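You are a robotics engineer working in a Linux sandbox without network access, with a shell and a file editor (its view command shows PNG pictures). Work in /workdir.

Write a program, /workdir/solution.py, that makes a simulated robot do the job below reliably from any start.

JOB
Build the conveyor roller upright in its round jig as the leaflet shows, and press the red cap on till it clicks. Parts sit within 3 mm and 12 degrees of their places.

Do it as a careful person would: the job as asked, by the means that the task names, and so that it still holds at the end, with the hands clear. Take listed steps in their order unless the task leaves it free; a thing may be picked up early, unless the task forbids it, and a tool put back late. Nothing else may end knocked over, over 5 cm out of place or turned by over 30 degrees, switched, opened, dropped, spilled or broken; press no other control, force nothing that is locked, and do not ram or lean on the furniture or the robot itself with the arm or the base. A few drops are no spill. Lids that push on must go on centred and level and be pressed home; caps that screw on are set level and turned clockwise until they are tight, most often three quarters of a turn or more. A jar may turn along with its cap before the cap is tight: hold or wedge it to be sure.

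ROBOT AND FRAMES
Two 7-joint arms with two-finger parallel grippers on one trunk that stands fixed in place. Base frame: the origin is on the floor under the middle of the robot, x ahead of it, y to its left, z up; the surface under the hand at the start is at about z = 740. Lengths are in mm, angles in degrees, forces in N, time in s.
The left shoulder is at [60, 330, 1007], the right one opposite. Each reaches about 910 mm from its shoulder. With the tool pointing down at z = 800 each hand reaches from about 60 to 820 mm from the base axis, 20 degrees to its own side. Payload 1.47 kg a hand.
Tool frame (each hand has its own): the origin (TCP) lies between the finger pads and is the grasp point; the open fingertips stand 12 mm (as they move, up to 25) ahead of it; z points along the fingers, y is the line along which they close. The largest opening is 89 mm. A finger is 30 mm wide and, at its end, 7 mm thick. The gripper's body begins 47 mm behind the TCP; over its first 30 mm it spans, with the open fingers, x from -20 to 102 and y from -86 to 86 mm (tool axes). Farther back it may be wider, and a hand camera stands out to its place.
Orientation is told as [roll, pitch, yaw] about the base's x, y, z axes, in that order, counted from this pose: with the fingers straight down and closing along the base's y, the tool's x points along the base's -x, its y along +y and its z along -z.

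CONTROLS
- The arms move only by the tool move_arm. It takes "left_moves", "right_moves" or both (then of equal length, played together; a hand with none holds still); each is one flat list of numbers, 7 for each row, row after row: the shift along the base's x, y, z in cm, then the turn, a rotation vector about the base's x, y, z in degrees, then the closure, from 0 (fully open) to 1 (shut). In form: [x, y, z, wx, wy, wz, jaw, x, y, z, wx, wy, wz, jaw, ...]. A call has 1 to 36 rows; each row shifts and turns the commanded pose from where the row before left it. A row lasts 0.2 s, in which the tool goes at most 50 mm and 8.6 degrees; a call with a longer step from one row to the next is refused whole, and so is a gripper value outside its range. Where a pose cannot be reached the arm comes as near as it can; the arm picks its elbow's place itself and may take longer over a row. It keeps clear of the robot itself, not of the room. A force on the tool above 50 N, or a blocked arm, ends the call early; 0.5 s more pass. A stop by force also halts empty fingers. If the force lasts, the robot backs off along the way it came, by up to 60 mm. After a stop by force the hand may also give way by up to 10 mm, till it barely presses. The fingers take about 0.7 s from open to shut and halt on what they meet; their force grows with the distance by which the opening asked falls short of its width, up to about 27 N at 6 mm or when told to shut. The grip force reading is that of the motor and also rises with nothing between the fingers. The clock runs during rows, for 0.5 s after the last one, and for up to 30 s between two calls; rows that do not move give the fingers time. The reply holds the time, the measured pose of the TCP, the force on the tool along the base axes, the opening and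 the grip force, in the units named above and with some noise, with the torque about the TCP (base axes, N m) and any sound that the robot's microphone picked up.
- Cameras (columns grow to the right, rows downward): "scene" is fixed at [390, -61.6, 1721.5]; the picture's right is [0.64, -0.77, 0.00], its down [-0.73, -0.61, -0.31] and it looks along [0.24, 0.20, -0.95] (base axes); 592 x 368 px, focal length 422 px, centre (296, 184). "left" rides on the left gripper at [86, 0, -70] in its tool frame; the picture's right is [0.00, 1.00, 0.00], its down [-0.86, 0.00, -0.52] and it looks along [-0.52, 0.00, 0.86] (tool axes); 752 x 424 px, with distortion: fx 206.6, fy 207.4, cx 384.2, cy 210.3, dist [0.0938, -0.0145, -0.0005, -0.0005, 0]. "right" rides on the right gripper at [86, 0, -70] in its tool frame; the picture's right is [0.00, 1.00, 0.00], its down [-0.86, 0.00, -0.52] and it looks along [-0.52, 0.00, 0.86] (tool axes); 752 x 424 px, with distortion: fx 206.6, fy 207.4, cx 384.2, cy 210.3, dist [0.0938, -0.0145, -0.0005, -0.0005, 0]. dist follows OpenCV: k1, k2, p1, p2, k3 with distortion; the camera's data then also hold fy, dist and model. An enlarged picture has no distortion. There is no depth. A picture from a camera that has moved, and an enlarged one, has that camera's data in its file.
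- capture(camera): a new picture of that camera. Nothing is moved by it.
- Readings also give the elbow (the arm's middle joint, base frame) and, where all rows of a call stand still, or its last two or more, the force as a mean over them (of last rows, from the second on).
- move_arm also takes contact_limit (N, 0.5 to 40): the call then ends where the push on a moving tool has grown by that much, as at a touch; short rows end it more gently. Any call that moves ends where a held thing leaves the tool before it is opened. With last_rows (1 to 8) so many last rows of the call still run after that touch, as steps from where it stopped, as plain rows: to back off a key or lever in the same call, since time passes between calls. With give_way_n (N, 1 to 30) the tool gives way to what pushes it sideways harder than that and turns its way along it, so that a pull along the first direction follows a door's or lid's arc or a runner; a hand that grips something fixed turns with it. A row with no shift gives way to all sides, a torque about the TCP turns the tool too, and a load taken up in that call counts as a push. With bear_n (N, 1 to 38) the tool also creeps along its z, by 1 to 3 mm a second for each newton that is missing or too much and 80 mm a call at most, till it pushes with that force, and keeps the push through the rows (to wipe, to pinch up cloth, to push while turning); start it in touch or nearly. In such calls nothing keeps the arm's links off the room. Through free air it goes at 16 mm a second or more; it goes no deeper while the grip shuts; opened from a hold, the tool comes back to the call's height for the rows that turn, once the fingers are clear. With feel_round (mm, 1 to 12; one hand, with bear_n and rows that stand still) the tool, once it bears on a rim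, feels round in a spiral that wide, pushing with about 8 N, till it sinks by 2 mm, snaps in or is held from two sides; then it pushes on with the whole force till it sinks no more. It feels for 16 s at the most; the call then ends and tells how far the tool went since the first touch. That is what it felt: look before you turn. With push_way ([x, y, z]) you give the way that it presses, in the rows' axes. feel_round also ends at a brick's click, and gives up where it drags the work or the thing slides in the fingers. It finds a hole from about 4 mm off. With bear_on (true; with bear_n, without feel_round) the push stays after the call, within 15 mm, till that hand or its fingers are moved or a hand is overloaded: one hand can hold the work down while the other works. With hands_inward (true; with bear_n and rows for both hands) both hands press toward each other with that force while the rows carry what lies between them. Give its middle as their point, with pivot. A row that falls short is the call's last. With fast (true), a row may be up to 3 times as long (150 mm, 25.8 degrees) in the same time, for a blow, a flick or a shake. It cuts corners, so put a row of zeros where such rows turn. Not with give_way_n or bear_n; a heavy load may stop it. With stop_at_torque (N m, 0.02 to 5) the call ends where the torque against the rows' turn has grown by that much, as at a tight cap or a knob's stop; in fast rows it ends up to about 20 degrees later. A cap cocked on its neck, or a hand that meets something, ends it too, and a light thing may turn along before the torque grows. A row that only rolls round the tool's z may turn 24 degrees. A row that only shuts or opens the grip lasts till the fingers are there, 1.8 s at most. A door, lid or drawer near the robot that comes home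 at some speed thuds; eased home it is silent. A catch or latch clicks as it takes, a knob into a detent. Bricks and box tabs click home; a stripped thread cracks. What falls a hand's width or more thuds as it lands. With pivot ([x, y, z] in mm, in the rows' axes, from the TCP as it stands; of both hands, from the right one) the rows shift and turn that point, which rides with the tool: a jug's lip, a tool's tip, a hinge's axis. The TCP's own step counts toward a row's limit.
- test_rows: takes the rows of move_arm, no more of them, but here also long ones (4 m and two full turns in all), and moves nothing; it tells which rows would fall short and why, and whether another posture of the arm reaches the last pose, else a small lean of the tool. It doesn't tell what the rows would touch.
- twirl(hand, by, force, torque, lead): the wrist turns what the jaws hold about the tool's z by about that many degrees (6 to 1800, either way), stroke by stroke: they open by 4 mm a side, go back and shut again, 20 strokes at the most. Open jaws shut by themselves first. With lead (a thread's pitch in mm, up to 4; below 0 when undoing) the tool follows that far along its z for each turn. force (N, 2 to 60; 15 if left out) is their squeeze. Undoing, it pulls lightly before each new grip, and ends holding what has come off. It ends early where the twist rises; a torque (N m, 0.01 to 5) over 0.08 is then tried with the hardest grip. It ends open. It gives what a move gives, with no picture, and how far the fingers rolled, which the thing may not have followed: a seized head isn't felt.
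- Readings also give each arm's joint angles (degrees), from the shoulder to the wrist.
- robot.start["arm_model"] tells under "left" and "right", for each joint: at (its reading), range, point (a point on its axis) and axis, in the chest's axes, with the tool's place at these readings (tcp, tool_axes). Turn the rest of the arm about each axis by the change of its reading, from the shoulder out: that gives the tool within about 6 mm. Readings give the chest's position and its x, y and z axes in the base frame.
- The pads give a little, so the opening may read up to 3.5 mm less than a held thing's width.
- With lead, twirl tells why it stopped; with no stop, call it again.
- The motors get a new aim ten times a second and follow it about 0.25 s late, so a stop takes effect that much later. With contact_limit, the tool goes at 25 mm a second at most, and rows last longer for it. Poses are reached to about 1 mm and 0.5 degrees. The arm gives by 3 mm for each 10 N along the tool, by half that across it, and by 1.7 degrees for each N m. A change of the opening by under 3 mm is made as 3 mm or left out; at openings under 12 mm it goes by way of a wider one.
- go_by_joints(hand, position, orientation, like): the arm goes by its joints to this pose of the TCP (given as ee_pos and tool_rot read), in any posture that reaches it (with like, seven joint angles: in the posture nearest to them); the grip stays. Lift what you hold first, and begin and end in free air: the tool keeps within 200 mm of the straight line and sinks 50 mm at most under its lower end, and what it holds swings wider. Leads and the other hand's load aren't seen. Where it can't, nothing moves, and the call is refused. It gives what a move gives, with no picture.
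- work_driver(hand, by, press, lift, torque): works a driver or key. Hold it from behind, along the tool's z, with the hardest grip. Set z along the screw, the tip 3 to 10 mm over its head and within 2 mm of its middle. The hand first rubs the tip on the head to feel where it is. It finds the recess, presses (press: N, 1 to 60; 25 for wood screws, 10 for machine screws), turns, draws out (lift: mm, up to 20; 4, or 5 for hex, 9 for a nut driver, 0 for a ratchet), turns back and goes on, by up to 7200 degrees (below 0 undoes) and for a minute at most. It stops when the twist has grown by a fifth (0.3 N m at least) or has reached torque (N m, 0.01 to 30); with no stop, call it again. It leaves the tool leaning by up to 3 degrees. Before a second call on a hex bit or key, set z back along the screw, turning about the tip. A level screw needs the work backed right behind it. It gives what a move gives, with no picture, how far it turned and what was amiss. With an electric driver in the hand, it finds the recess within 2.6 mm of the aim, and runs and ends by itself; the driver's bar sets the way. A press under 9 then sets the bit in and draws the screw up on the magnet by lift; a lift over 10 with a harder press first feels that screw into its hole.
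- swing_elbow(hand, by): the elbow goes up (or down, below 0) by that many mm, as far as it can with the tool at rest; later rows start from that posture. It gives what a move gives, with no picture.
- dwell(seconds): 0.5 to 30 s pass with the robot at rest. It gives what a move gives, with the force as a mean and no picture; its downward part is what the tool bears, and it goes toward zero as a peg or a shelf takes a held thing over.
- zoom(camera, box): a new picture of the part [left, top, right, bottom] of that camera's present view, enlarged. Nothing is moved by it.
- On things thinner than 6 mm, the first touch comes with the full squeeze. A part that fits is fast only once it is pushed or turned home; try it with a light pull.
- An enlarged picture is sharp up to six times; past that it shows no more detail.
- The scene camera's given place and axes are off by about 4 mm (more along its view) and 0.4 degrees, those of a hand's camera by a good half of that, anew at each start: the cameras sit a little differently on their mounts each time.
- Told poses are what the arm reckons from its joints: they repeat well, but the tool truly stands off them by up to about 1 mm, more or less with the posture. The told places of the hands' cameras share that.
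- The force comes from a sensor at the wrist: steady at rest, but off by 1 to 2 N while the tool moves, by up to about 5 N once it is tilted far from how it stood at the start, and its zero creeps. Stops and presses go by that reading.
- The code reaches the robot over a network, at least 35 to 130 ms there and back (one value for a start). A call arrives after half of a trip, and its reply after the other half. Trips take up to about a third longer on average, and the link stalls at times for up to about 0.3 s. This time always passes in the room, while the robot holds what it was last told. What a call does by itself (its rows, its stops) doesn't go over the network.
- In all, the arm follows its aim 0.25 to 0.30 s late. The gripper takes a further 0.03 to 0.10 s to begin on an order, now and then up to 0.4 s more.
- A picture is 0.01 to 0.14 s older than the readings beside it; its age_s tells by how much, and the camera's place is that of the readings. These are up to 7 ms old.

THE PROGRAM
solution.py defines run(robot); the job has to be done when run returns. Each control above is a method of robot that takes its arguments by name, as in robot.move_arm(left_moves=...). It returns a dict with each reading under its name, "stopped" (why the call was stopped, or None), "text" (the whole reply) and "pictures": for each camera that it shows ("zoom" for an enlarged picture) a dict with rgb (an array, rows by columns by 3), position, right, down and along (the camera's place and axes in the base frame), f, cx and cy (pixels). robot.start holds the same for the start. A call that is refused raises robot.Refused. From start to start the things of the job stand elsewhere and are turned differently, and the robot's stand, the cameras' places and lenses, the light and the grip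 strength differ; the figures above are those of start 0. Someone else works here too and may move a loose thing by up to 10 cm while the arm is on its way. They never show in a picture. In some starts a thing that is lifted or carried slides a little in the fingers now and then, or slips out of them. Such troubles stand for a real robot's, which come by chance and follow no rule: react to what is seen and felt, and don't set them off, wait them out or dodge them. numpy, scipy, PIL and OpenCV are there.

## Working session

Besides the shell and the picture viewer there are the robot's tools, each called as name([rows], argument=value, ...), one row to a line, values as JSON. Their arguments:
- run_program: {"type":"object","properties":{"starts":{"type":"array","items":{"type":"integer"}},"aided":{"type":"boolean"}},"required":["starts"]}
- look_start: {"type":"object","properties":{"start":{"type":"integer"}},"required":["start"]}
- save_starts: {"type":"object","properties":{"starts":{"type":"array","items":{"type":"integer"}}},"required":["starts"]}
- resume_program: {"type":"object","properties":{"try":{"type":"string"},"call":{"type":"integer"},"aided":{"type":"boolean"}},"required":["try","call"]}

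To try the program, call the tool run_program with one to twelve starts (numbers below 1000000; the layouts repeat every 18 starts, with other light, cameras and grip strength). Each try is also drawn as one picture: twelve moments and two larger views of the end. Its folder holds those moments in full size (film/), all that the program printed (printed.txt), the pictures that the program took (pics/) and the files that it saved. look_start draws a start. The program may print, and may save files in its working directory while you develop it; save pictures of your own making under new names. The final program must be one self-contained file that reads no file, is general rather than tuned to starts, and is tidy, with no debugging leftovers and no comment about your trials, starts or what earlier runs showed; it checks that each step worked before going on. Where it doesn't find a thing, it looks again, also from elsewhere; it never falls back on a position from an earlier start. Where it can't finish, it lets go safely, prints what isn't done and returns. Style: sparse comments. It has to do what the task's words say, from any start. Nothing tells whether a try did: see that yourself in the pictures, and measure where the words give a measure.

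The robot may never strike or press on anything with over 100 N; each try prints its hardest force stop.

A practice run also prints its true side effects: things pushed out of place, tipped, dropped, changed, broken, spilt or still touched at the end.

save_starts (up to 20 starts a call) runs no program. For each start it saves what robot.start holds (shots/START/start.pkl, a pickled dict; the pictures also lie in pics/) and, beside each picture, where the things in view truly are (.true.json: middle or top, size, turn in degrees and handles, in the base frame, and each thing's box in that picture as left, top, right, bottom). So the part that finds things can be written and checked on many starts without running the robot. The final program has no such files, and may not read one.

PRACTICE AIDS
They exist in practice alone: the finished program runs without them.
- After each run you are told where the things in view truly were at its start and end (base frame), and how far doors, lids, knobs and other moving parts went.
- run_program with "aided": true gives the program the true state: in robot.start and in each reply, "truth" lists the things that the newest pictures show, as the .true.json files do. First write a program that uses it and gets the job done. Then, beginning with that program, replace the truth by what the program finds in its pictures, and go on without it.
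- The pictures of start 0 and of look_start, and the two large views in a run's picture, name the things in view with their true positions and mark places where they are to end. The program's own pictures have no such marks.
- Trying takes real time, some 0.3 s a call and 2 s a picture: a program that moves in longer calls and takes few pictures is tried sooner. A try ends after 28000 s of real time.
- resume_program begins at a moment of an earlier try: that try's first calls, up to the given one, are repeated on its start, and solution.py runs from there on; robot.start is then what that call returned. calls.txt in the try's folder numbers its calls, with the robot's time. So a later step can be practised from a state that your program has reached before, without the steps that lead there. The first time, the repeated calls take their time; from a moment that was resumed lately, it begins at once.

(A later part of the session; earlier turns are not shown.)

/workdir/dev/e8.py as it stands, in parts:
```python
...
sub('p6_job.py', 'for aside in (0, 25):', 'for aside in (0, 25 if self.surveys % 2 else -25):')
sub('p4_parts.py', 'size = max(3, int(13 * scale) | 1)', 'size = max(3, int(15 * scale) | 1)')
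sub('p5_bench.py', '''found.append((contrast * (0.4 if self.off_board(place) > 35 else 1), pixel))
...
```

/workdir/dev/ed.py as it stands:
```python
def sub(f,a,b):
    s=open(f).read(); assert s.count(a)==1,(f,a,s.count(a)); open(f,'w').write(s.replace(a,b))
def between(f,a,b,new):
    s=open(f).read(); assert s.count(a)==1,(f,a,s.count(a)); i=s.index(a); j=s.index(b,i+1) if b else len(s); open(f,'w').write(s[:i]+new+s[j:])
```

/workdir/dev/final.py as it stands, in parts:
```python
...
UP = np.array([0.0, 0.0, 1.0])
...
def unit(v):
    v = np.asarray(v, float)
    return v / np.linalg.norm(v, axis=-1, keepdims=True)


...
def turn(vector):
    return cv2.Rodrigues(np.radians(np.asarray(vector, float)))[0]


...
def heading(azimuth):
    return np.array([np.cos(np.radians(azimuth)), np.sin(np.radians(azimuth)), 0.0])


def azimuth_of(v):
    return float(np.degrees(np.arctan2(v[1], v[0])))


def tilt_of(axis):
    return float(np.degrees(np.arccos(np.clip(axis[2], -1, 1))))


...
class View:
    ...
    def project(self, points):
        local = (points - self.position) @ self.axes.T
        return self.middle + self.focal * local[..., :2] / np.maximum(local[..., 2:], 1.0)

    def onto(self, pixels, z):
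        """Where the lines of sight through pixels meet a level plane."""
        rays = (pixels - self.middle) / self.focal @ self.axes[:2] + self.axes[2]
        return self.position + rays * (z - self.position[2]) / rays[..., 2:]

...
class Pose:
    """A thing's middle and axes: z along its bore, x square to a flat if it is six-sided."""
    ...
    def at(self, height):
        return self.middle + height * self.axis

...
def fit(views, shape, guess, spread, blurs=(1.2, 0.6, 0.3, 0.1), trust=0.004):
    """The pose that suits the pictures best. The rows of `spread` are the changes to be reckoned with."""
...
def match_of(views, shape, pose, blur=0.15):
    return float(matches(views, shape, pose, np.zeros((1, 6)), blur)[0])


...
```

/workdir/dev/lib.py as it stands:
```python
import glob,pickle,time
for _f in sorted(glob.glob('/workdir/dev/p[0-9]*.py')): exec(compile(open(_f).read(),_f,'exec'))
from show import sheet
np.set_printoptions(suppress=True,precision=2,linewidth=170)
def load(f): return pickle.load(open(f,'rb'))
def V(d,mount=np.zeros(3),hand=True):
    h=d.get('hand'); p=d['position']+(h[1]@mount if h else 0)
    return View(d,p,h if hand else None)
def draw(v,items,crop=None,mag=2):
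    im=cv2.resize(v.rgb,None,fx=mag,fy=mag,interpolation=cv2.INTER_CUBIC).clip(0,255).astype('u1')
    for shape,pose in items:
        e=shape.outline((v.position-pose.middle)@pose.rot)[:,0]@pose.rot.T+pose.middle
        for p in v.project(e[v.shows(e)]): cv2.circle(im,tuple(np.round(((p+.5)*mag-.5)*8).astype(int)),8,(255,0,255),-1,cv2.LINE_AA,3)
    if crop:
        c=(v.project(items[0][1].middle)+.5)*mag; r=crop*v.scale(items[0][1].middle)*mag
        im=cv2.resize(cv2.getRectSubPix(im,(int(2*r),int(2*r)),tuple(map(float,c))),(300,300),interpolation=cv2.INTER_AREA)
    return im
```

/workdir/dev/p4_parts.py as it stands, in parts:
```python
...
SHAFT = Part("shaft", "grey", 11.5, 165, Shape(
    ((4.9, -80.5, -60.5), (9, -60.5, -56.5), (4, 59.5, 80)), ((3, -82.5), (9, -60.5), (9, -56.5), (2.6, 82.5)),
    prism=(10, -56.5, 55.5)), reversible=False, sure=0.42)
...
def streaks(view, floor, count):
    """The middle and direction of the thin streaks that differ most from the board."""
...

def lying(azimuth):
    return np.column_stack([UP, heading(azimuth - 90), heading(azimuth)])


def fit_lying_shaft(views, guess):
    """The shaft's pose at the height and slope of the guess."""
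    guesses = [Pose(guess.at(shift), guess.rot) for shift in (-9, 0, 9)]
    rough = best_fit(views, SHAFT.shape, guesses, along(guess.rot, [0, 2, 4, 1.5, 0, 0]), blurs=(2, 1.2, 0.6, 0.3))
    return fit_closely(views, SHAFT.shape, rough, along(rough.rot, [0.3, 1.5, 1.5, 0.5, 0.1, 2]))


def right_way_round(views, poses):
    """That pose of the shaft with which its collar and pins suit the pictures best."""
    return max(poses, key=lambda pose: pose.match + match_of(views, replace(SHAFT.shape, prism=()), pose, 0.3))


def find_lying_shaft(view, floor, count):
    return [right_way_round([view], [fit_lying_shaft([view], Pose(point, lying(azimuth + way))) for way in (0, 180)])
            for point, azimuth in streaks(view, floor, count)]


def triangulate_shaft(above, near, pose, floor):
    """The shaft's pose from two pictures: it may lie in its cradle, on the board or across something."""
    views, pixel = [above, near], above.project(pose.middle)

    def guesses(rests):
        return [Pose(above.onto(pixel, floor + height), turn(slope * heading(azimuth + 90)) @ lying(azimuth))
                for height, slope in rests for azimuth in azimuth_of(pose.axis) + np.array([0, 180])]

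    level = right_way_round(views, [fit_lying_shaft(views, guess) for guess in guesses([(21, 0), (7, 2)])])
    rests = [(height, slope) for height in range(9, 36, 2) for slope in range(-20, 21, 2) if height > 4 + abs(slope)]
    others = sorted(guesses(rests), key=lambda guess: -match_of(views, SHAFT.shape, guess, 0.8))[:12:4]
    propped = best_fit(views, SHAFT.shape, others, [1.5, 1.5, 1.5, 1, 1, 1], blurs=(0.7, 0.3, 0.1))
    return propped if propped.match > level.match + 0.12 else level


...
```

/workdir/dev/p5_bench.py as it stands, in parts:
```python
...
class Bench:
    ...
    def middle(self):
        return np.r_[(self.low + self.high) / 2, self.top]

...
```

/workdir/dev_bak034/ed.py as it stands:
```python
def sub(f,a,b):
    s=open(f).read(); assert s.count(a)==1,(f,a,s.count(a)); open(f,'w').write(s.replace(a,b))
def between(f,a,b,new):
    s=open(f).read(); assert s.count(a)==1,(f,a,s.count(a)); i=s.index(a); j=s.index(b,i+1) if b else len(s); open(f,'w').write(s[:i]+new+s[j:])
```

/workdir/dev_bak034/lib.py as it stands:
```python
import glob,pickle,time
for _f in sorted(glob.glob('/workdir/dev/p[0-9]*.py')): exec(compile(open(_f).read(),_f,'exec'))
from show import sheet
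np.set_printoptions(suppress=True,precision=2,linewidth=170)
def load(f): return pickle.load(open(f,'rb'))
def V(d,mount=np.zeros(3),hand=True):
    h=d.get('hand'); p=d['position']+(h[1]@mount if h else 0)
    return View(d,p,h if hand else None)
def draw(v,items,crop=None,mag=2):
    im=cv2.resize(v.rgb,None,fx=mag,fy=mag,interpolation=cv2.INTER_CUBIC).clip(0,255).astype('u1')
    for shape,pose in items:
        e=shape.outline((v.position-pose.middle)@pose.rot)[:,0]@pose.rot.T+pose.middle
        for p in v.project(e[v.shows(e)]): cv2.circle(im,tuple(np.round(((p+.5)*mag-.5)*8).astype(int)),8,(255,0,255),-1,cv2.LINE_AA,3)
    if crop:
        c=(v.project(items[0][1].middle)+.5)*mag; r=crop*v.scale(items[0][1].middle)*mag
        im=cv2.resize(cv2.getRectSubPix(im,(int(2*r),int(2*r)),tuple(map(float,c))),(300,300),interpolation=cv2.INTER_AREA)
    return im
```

View /workdir/m.png

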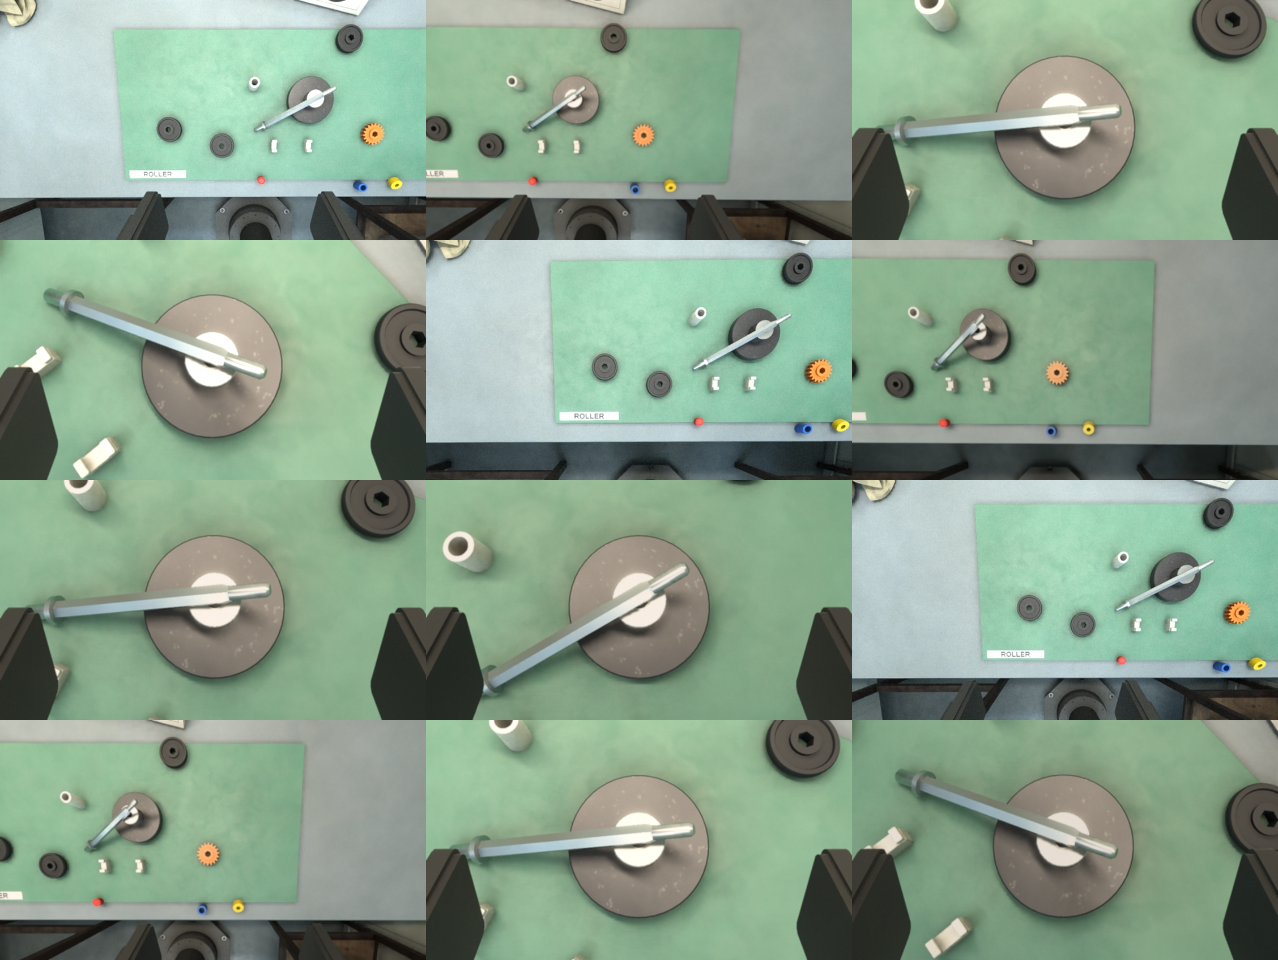

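```bash
cd /workdir/dev && python3 - <<'E'
from ed import *
between('p4_parts.py','''def find_lying_shaft(''','''def triangulate_shaft(''','''def fit_propped_shaft(view, level, floor):
    """The shaft's pose with one end on the floor and the other raised, along the line of a level pose in the picture."""
    guesses = []
    for shift, rise, way in product(range(-140, 141, 5), range(15, 91, 15), (1, -1)):
        low = view.onto(view.project(level.at(shift)), floor + 6)
        axis = unit(view.onto(view.project(level.at(shift + 150 * way)), floor + 6 + rise) - low)
        if -170 < shift * way < 0:
            guesses += [Pose(low + axis * SHAFT.height / 2, lying(azimuth_of(a), 90 - tilt_of(a))) for a in (axis, -axis)]
    guesses.sort(key=lambda guess: -match_of([view], SHAFT.shape, guess, 1.2))
    return right_way_round([view], [fit([view], SHAFT.shape, guess, [2, 2, 2, 2, 2, 2]) for guess in guesses[:16:3]])


def find_lying_shaft(view, floor, count):
    found = []
    for point, azimuth in streaks(view, floor, count):
        pose = right_way_round([view], [fit_lying_shaft([view], Pose(point, lying(azimuth + way))) for way in (0, 180)])
        raised = fit_propped_shaft(view, pose, floor) if 0.1 < pose.match < 0.3 else pose
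        found.append(raised if raised.match > pose.match + 0.1 else pose)
    return found


''')
sub('p4_parts.py','''def lying(azimuth):
    return np.column_stack([UP, heading(azimuth - 90), heading(azimuth)])''','''def lying(azimuth, slope=0.0):
    return turn(slope * heading(azimuth - 90)) @ np.column_stack([UP, heading(azimuth - 90), heading(azimuth)])''')
sub('p4_parts.py','''turn(slope * heading(azimuth + 90)) @ lying(azimuth))''','''lying(azimuth, -slope))''')
sub('p4_parts.py','''for height in range(9, 36, 2) for slope in range(-20, 21, 2) if''','''for height in range(9, 54, 2) for slope in range(-34, 35, 2) if''')
E
cat > t_prop.py <<'E'
from lib import *
vs=load('/workdir/runs/034_start109/views.pkl')
print(lying(30,20)[:,2])
for n in (10,11,12,13,16,17,21,22,25):
    v=V(vs[n]); t=time.time(); r=find_lying_shaft(v,746.4,3)
    print(n,'%.1fs'%(time.time()-t),*['%s az %.0f tilt %.0f m %.2f |'%(p.middle.round(),azimuth_of(p.axis),tilt_of(p.axis),p.match) for p in r])
E
python3 t_prop.py
```

```text
[0.81 0.47 0.34]
10 14.0s [490. 270. 760.] az -90 tilt 90 m 0.20 | [589.  52. 760.] az -64 tilt 90 m 0.19 | [607.  -8. 760.] az 102 tilt 90 m 0.14 |
11 11.1s [609. -14. 794.] az 115 tilt 126 m 0.37 | [484. 223. 760.] az -89 tilt 90 m 0.42 | [706. 129. 760.] az 60 tilt 90 m 0.11 |
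12 7.5s [592.  40. 760.] az -64 tilt 90 m 0.34 | [606.   4. 795.] az -52 tilt 123 m 0.37 | [679.  19. 760.] az -89 tilt 90 m 0.10 |
13 10.1s [616. -14. 760.] az -64 tilt 90 m 0.24 | [509.   0. 809.] az 21 tilt 138 m 0.58 | [589. -71. 761.] az -25 tilt 90 m 0.11 |
16 9.7s [494. 293. 760.] az -89 tilt 90 m 0.13 | [ 675. -229.  760.] az 180 tilt 90 m 0.03 | [582.  59. 761.] az -67 tilt 90 m 0.18 |
17 9.0s [631. 207. 761.] az 178 tilt 90 m 0.21 | [618.  -7. 780.] az -60 tilt 67 m 0.30 | [647.  34. 760.] az -124 tilt 90 m 0.09 |
21 9.5s [489. 291. 760.] az -90 tilt 90 m 0.21 | [ 738. -234.  760.] az -179 tilt 90 m 0.04 | [606.  20. 785.] az -67 tilt 114 m 0.33 |
22 9.5s [648. 208. 760.] az -177 tilt 90 m 0.14 | [608.   3. 790.] az -63 tilt 63 m 0.29 | [657.  29. 760.] az -109 tilt 90 m 0.08 |
25 11.4s [616.  -4. 787.] az -61 tilt 65 m 0.30 | [619.  -5. 760.] az -51 tilt 90 m 0.17 | [590. -68. 760.] az -24 tilt 90 m 0.13 |
```

```bash
cd /workdir && ls dev runs && wc -l dev/p*.py && cat dev/mk.sh && cat dev/p4_parts.py
```

```text
dev:
base.py
c1.py
e1.py
e2.py
e3.py
e4.py
e5.py
e6.py
e7.py
e8.py
ed.py
final.py
fits.pkl
k1.py
k2.py
lg.sh
lib.py
m1.py
m2.py
mk.sh
mont.py
mounts.pkl
o1.txt
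o2.txt
p1_geom.py
p2_arm.py
p3_view.py
p4_parts.py
p5_bench.py
p6_job.py
rect1.py
show.py
t1.py
t10.py
t11.py
t12.py
t13.py
t14.py
t15.py
t16.py
t17.py
t18.py
t19.py
t2.py
t20.py
t21.py
t22.py
t23.py
t24.py
t25.py
t26.py
t27.py
t28.py
t3.py
t4.py
t5.py
t6.py
t7.py
t8.py
t9.py
t_layouts.py
t_pass.py
t_plan.py
t_prop.py
t_sw.py
t_sw2.py
t_sw3.py
t_v.py
t_wander.py
tail.py
taildrop.py
vis0.py
x1.py

runs:
002_start0
003_start4
004_start0
005_start0
006_start0
007_start0
008_start0
009_start0
010_start0
011_start0
011_start1
011_start4
011_start5
012_start1
012_start2
012_start21
012_start25
012_start4
012_start5
013_start0
014_start0
015_start0
015_start3
015_start6
016_start0
016_start2
017_start1
017_start3
017_start4
017_start6
018_start1
018_start3
018_start4
018_start6
019_start3
020_start3
021_start4
022_start1
022_start5
022_start6
022_start7
023_start1
024_start1
025_start1
026_start1
027_start1
027_start18
027_start19
027_start2
027_start20
027_start21
027_start22
027_start23
027_start24
027_start25
028_start18
029_start18
030_start18
030_start22
030_start24
030_start25
030_start36
030_start37
030_start38
030_start39
030_start41
030_start43
031_start18
031_start22
031_start40
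031_start42
031_start54
031_start55
031_start56
031_start57
031_start59
031_start61
032_start58
032_start59
032_start60
032_start73
032_start74
032_start77
033_start58
033_start72
033_start75
033_start76
033_start78
033_start79
033_start91
033_start92
034_start109
034_start110
034_start90
034_start93
034_start94
034_start95
034_start96
034_start97
   95 dev/p1_geom.py
  237 dev/p2_arm.py
  249 dev/p3_view.py
  278 dev/p4_parts.py
  492 dev/p5_bench.py
  575 dev/p6_job.py
 1926 total
cd /workdir/dev; cat p[0-9]*.py > final.py; cat final.py ${1:-tail.py} > ../solution.py; python3 -m pyflakes final.py 2>/dev/null; python3 -c "exec(open('../solution.py').read().replace(\"open('log.txt'\",\"open('/dev/null'\"))"


# ---------------------------------------------------------------- the parts

@dataclass(frozen=True)
class Part:
    name: str
    colour: str
    width: float
    height: float
    shape: Shape
    reversible: bool = True
    sure: float = 0.6       # a match that leaves no doubt

    @property
    def six_sided(self):
        return bool(self.shape.hexagons)

    def span(self, held):
        """The width between the fingers for a pose in the tool frame."""
        return self.height if abs(held.axis[1]) > 0.7 else self.width

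    def rims(self, pose):
        points = np.concatenate([ring(self.width / 2, h * self.height, 12)[:, 0] for h in np.linspace(-0.5, 0.5, 9)])
        return pose.middle + points @ pose.rot.T


def both_ends(*pairs):
    return tuple((size, side * height) for size, height in pairs for side in (1, -1))


def tube(name, colour, width, height, bore):
    outer, half = width / 2, height / 2
    return Part(name, colour, width, height,
                Shape(((outer, -half, half),), both_ends((outer, half - 0.6), (bore / 2, half)), bore=bore / 2))


WHEEL = Part("black wheel", "black", 50, 14, Shape(
    ((25, -3.5, 3.5), (10.5, -7, 7)), both_ends((25, 4), (21, 5), (20, 3.5), (10.5, 7)), both_ends((10.5, 7)), 5.8),
    sure=0.52)
GEAR = Part("orange gear", "orange", 42, 16, Shape(
    ((17.5, -5, 5), (10.5, -8, 8)), both_ends((10.5, 8)), both_ends((10.5, 8)), 5.8, teeth=(18, 17.7, 21.6, 5)),
    sure=0.5)
LONG_SPACER = tube("white spacer", "white", 19, 36, 12.2)
SHORT_SPACER = tube("blue spacer", "blue", 19, 22, 12.2)
BUSH = tube("yellow bush", "yellow", 22, 14, 8.5)
CAP = Part("red cap", "red", 16, 14, Shape(
    ((8, -7, 4.5), (5, 4.5, 7)), ((7.8, -6.9), (8, 4.5), (5, 7), (4.2, -7))), reversible=False)
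JIG = Part("jig", "grey", 90, 41, Shape(
    ((45, -20.5, -4), (16, -4, 20)), ((45, -20.5), (45.1, -3.5), (44.05, -3.5), (15.55, 20.5), (5.05, 20.5))),
    reversible=False)
JIG_BASE = Shape(JIG.shape.barrels[:1], JIG.shape.rings[:3])
JIG_BOSS = Shape(JIG.shape.barrels[1:], JIG.shape.rings[3:])
SHAFT = Part("shaft", "grey", 11.5, 165, Shape(
    ((4.9, -80.5, -60.5), (9, -60.5, -56.5), (4, 59.5, 80)), ((3, -82.5), (9, -60.5), (9, -56.5), (2.6, 82.5)),
    prism=(10, -56.5, 55.5)), reversible=False, sure=0.42)
SHAFT_FOOT = Shape(SHAFT.shape.barrels[:2], ((4.9, -80.5),) + SHAFT.shape.rings[1:3])
ORDER = (SHAFT, WHEEL, LONG_SPACER, WHEEL, SHORT_SPACER, WHEEL, GEAR, BUSH, CAP)
COLLAR = 4.0
BOTTOM_PIN = 22.0
TOP_PIN = 27.0
BOARD_THICKNESS = 6.0
BOARD_COLOUR = np.array([0.42, 0.57, 0.49], np.float32)
HUES = {"red": -3, "orange": 26, "yellow": 54, "blue": 217}


# ---------------------------------------------------------------- finding parts

def greenish(view):
    red, green, blue = cv2.split(cv2.GaussianBlur(view.rgb, (0, 0), 1.0))
    return (green * green > 1.27 * red * blue) & (green > 1.08 * red) & (green > blue) & (green > 35)


def coloured(view, colour):
    """How much each pixel is of a colour, from 0 to 1, judged against the board's green."""
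    board = greenish(view)
    if colour == "grey":
        return ~board
    gain = BOARD_COLOUR / np.median(view.rgb[board], 0) if board.mean() > 0.03 else np.float32(1 / 255)
    hue, saturation, value = cv2.split(cv2.cvtColor(cv2.GaussianBlur(view.rgb, (0, 0), 0.7) * gain, cv2.COLOR_RGB2HSV))
    if colour == "black":
        return (value < 0.4) & (saturation < 0.4) & ~(board & (value > 0.25))
    if colour == "white":
        return np.clip((value * (1 - saturation) - 0.48) / 0.25, 0, 1)
    reach = {"red": 17, "orange": 12, "yellow": 16, "blue": 20}[colour]
    return (np.abs(wrap(hue - HUES[colour])) < reach) & (saturation > 0.38) & (value > 0.15)


def spots(view, part, floor, hidden=None):
    """The pixels where a patch of the part's colour and size stands out most, each with its contrast."""
    scale = view.scale(view.onto(view.size / 2, floor))
    size = max(3, int(15 * scale) | 1)
    mask = coloured(view, part.colour).astype(np.float32)
    if hidden is not None:
        mask[hidden] = 0
    mask = cv2.morphologyEx(mask, cv2.MORPH_CLOSE, cv2.getStructuringElement(cv2.MORPH_ELLIPSE, (size, size)))
    radius = scale * part.width / 2
    inner, outer = (ndimage.gaussian_filter(mask, share * radius) for share in (0.6, 1.3))
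    contrast = inner - outer
    peaks = np.argwhere((contrast == ndimage.maximum_filter(contrast, int(2 * radius))) & (contrast > 0.13))
    found = [(float(contrast[row, column]), np.array([column, row], float)) for row, column in peaks]
    return sorted(found, key=lambda spot: -spot[0])


def upright_guesses(view, part, pixel, floor):
    tall = part.height > 1.5 * part.width
    return [Pose(view.onto(pixel, floor + part.height / 2 + rise) - rise * UP)
            for rise in ((0, part.height / 2) if tall else (0,))]


def other_guesses(view, part, pixel, floor):
    """The part propped on an edge, on its side or upside down."""
    ways = [(18, azimuth) for azimuth in (0, 90, 180, 270)]
    ways += [(90, azimuth) for azimuth in range(0, 180 if part.reversible else 360, 30)]
    ways += [] if part.reversible else [(180, 0)]
    return [Pose(view.onto(pixel, floor + (part.width if tilt == 90 else part.height) / 2),
                 turn(tilt * heading(azimuth + 90))) for tilt, azimuth in ways]


def fit_part(views, part, guess, shift=2.5, tilt=7.0):
    spread = along(guess.rot, [shift] * 3 + [tilt, tilt, 6 if part.shape.teeth else 0])
    if abs(guess.axis[2]) < 0.1:
        spread = spread * [1, 1, 0.3, 0.2, 0.2, 1.3]
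    pose = fit_closely(views, replace(part.shape, hexagons=()), guess, spread)
    return fit_flats(views, part.shape, pose) if part.six_sided else pose


def flipped(pose):
    return Pose(pose.middle, pose.rot @ turn([180, 0, 0]), pose.match)


def colour_share(view, part, pose):
    """How much of the part's body, as the pose puts it in the picture, has the part's colour."""
    body = Pose(pose.middle, 0.8 * pose.rot)
    return float(view.sample(coloured(view, part.colour).astype(np.float32), part.rims(body)[None]).mean())


def overlap(view, part, pose, patch):
    """How well the part's silhouette and a patch of pixels cover each other, from 0 to 1."""
    points = np.concatenate([ring(*r)[:, 0] for r in part.shape.rings]) @ pose.rot.T + pose.middle
    hull = cv2.convexHull(np.int32(16 * view.project(points).clip(-9000, 9000)))
    silhouette = cv2.fillConvexPoly(np.zeros(patch.shape, np.uint8), hull, 1, shift=4) > 0
    return (silhouette & patch).sum() / max((silhouette | patch).sum(), 1)


def patch_at(view, part, pixel, floor):
    """The pixels of a smooth, plainly coloured part."""
    if part.colour not in HUES or part.shape.teeth:
        return None
    rows, columns = np.indices(view.rgb.shape[:2])
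    near = np.hypot(columns - pixel[0], rows - pixel[1]) < 1.2 * part.width * view.scale(view.onto(pixel, floor))
    points = cv2.findNonZero(np.uint8(ndimage.binary_opening(coloured(view, part.colour) & near, iterations=2)))
    return None if points is None else cv2.fillConvexPoly(np.zeros(near.shape, np.uint8), cv2.convexHull(points), 1) > 0


def recognise(view, part, pixels, floor):
    """The part's pose at one of the pixels, the first that leaves no doubt or else the likeliest."""
    best, top = None, -1.0
    rounds = [(upright_guesses,), (other_guesses,)] if part.reversible else [(upright_guesses, other_guesses)]
    for kinds, pixel in product(rounds, pixels):
        patch = patch_at(view, part, pixel, floor)
        for guess in (guess for guesses in kinds for guess in guesses(view, part, pixel, floor)):
            pose = fit_part([view], part, guess)
            merit = pose.match - (0 if patch is None else 3 * np.clip(0.96 - overlap(view, part, pose, patch), 0, 0.15))
            if merit > top:
                best, top = pose, merit
        if top > part.sure:
            break
    return best if best and best.match > 0.65 * part.sure else None


def streaks(view, floor, count):
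    """The middle and direction of the thin streaks that differ most from the board."""
    board = greenish(view)
    if board.mean() < 0.03:
        return []
    z, pitch = floor + 14, 2.0
    middle = view.onto(view.size / 2, z)
    steps = np.arange(-200, 201) * pitch
    points = middle + np.stack([*np.meshgrid(steps, steps, indexing="ij"), np.zeros((len(steps),) * 2)], -1)
    unlike = np.linalg.norm(view.rgb / np.median(view.rgb[board], 0) - 1, axis=2).clip(0, 0.5).astype(np.float32)
    flat = view.sample(np.maximum(unlike, np.float32(0.5) * ~board), points)
    flat[~view.shows(points)] = 0.5
    offsets = np.stack(np.meshgrid(*[np.arange(-42, 43) * pitch] * 2, indexing="ij"), -1)
    found = []
    for azimuth in range(0, 180, 5):
        ahead, aside = offsets @ heading(azimuth)[:2], offsets @ heading(azimuth + 90)[:2]
        strips = [np.float32((np.abs(ahead) < 78) & (np.abs(aside - at) < 3.5)) for at in (0, -14, 14)]
        streak, left, right = (cv2.filter2D(flat, -1, strip / strip.sum()) for strip in strips)
        contrast = streak - np.maximum(left, right)
        peak = np.unravel_index(contrast.argmax(), contrast.shape)
        found.append((contrast[peak], azimuth, points[peak]))
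    guesses = []
    for contrast, azimuth, point in sorted(found, key=lambda f: -f[0]):
        if contrast > 0.05 and all(length(other - point) > 50 for other, _ in guesses):
            guesses.append((point, azimuth))
    return guesses[:count]


def lying(azimuth, slope=0.0):
    return turn(slope * heading(azimuth - 90)) @ np.column_stack([UP, heading(azimuth - 90), heading(azimuth)])


def fit_lying_shaft(views, guess):
    """The shaft's pose at the height and slope of the guess."""
    guesses = [Pose(guess.at(shift), guess.rot) for shift in (-9, 0, 9)]
    rough = best_fit(views, SHAFT.shape, guesses, along(guess.rot, [0, 2, 4, 1.5, 0, 0]), blurs=(2, 1.2, 0.6, 0.3))
    return fit_closely(views, SHAFT.shape, rough, along(rough.rot, [0.3, 1.5, 1.5, 0.5, 0.1, 2]))


def right_way_round(views, poses):
    """That pose of the shaft with which its collar and pins suit the pictures best."""
    return max(poses, key=lambda pose: pose.match + match_of(views, replace(SHAFT.shape, prism=()), pose, 0.3))


def fit_propped_shaft(view, level, floor):
    """The shaft's pose with one end on the floor and the other raised, along the line of a level pose in the picture."""
    guesses = []
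    for shift, rise, way in product(range(-140, 141, 5), range(15, 91, 15), (1, -1)):
        low = view.onto(view.project(level.at(shift)), floor + 6)
        axis = unit(view.onto(view.project(level.at(shift + 150 * way)), floor + 6 + rise) - low)
        if -170 < shift * way < 0:
            guesses += [Pose(low + axis * SHAFT.height / 2, lying(azimuth_of(a), 90 - tilt_of(a))) for a in (axis, -axis)]
    guesses.sort(key=lambda guess: -match_of([view], SHAFT.shape, guess, 1.2))
    return right_way_round([view], [fit([view], SHAFT.shape, guess, [2, 2, 2, 2, 2, 2]) for guess in guesses[:16:3]])


def find_lying_shaft(view, floor, count):
    found = []
    for point, azimuth in streaks(view, floor, count):
        pose = right_way_round([view], [fit_lying_shaft([view], Pose(point, lying(azimuth + way))) for way in (0, 180)])
        raised = fit_propped_shaft(view, pose, floor) if 0.1 < pose.match < 0.3 else pose
        found.append(raised if raised.match > pose.match + 0.1 else pose)
    return found


def triangulate_shaft(above, near, pose, floor):
    """The shaft's pose from two pictures: it may lie in its cradle, on the board or across something."""
    views, pixel = [above, near], above.project(pose.middle)

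    def guesses(rests):
        return [Pose(above.onto(pixel, floor + height), lying(azimuth, -slope))
                for height, slope in rests for azimuth in azimuth_of(pose.axis) + np.array([0, 180])]

    level = right_way_round(views, [fit_lying_shaft(views, guess) for guess in guesses([(21, 0), (7, 2)])])
    rests = [(height, slope) for height in range(9, 54, 2) for slope in range(-34, 35, 2) if height > 4 + abs(slope)]
    others = sorted(guesses(rests), key=lambda guess: -match_of(views, SHAFT.shape, guess, 0.8))[:12:4]
    propped = best_fit(views, SHAFT.shape, others, [1.5, 1.5, 1.5, 1, 1, 1], blurs=(0.7, 0.3, 0.1))
    return propped if propped.match > level.match + 0.12 else level


def fit_held(view, part, expected):
    """The pose of a part between the fingers, in which it may have slid down or swivelled."""
    _, rot, opening = view.hand
    if part is SHAFT:
        across = unit(np.cross(rot[:, 1], expected.axis))
        square = np.column_stack([across, np.cross(expected.axis, across), expected.axis])
        expected = replace(expected, rot=square @ turn(UP * (30 if opening < 10.6 else 0)))
    spin = [0, 0, 0, *expected.axis * (part.six_sided or part is SHAFT)]
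    sliding = np.r_[along(rot, [0.7, 0.2, 0.7, 0, 0, 0]), [[0, 0, 2.5, 0, 0, 0], spin]]
    swivelling = np.r_[along(rot, [1, 0.2, 1, 0, 1 if part is SHAFT else 4, 0]), [[0, 0, 1.5, 0, 0, 0], spin]]
    slid = best_of(*(fit_closely([view], part.shape, expected.changed(np.r_[-sunk * UP, 0, 0, 0]), sliding)
                     for sunk in ((0, 7, 14) if part.height > 20 else (0, 5))))
    poses = [fit_closely([view], part.shape, slid, swivelling)]
    if max(slid.match, poses[0].match) < min(part.sure, expected.match - 0.08):
        swivels = [slid.changed(np.r_[0, 0, 0, pitch * rot[:, 1]]) for pitch in (-30, -18, -7, 7, 18, 30)]
        poses += [fit_closely([view], part.shape, guess, 2 * swivelling) if part is SHAFT else fit_part([view], part, guess)
                  for guess in swivels]
    swivelled = best_of(*poses)
    return swivelled if swivelled.match > slid.match + (0.01 if part is SHAFT else 0.07) else slid


def shaft_top(free):
    """The shape of as much of the standing shaft as sticks out, with heights counted from its tip."""
    pin, rings = ((4, -min(free, 23), -2.5),), ((2.6, 0), (4, -2.5))
    if free < TOP_PIN + 5:
        return Shape(pin, rings)
    return Shape(pin, rings, ((10, -TOP_PIN),), prism=(10, -min(free, 55), -TOP_PIN))
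```

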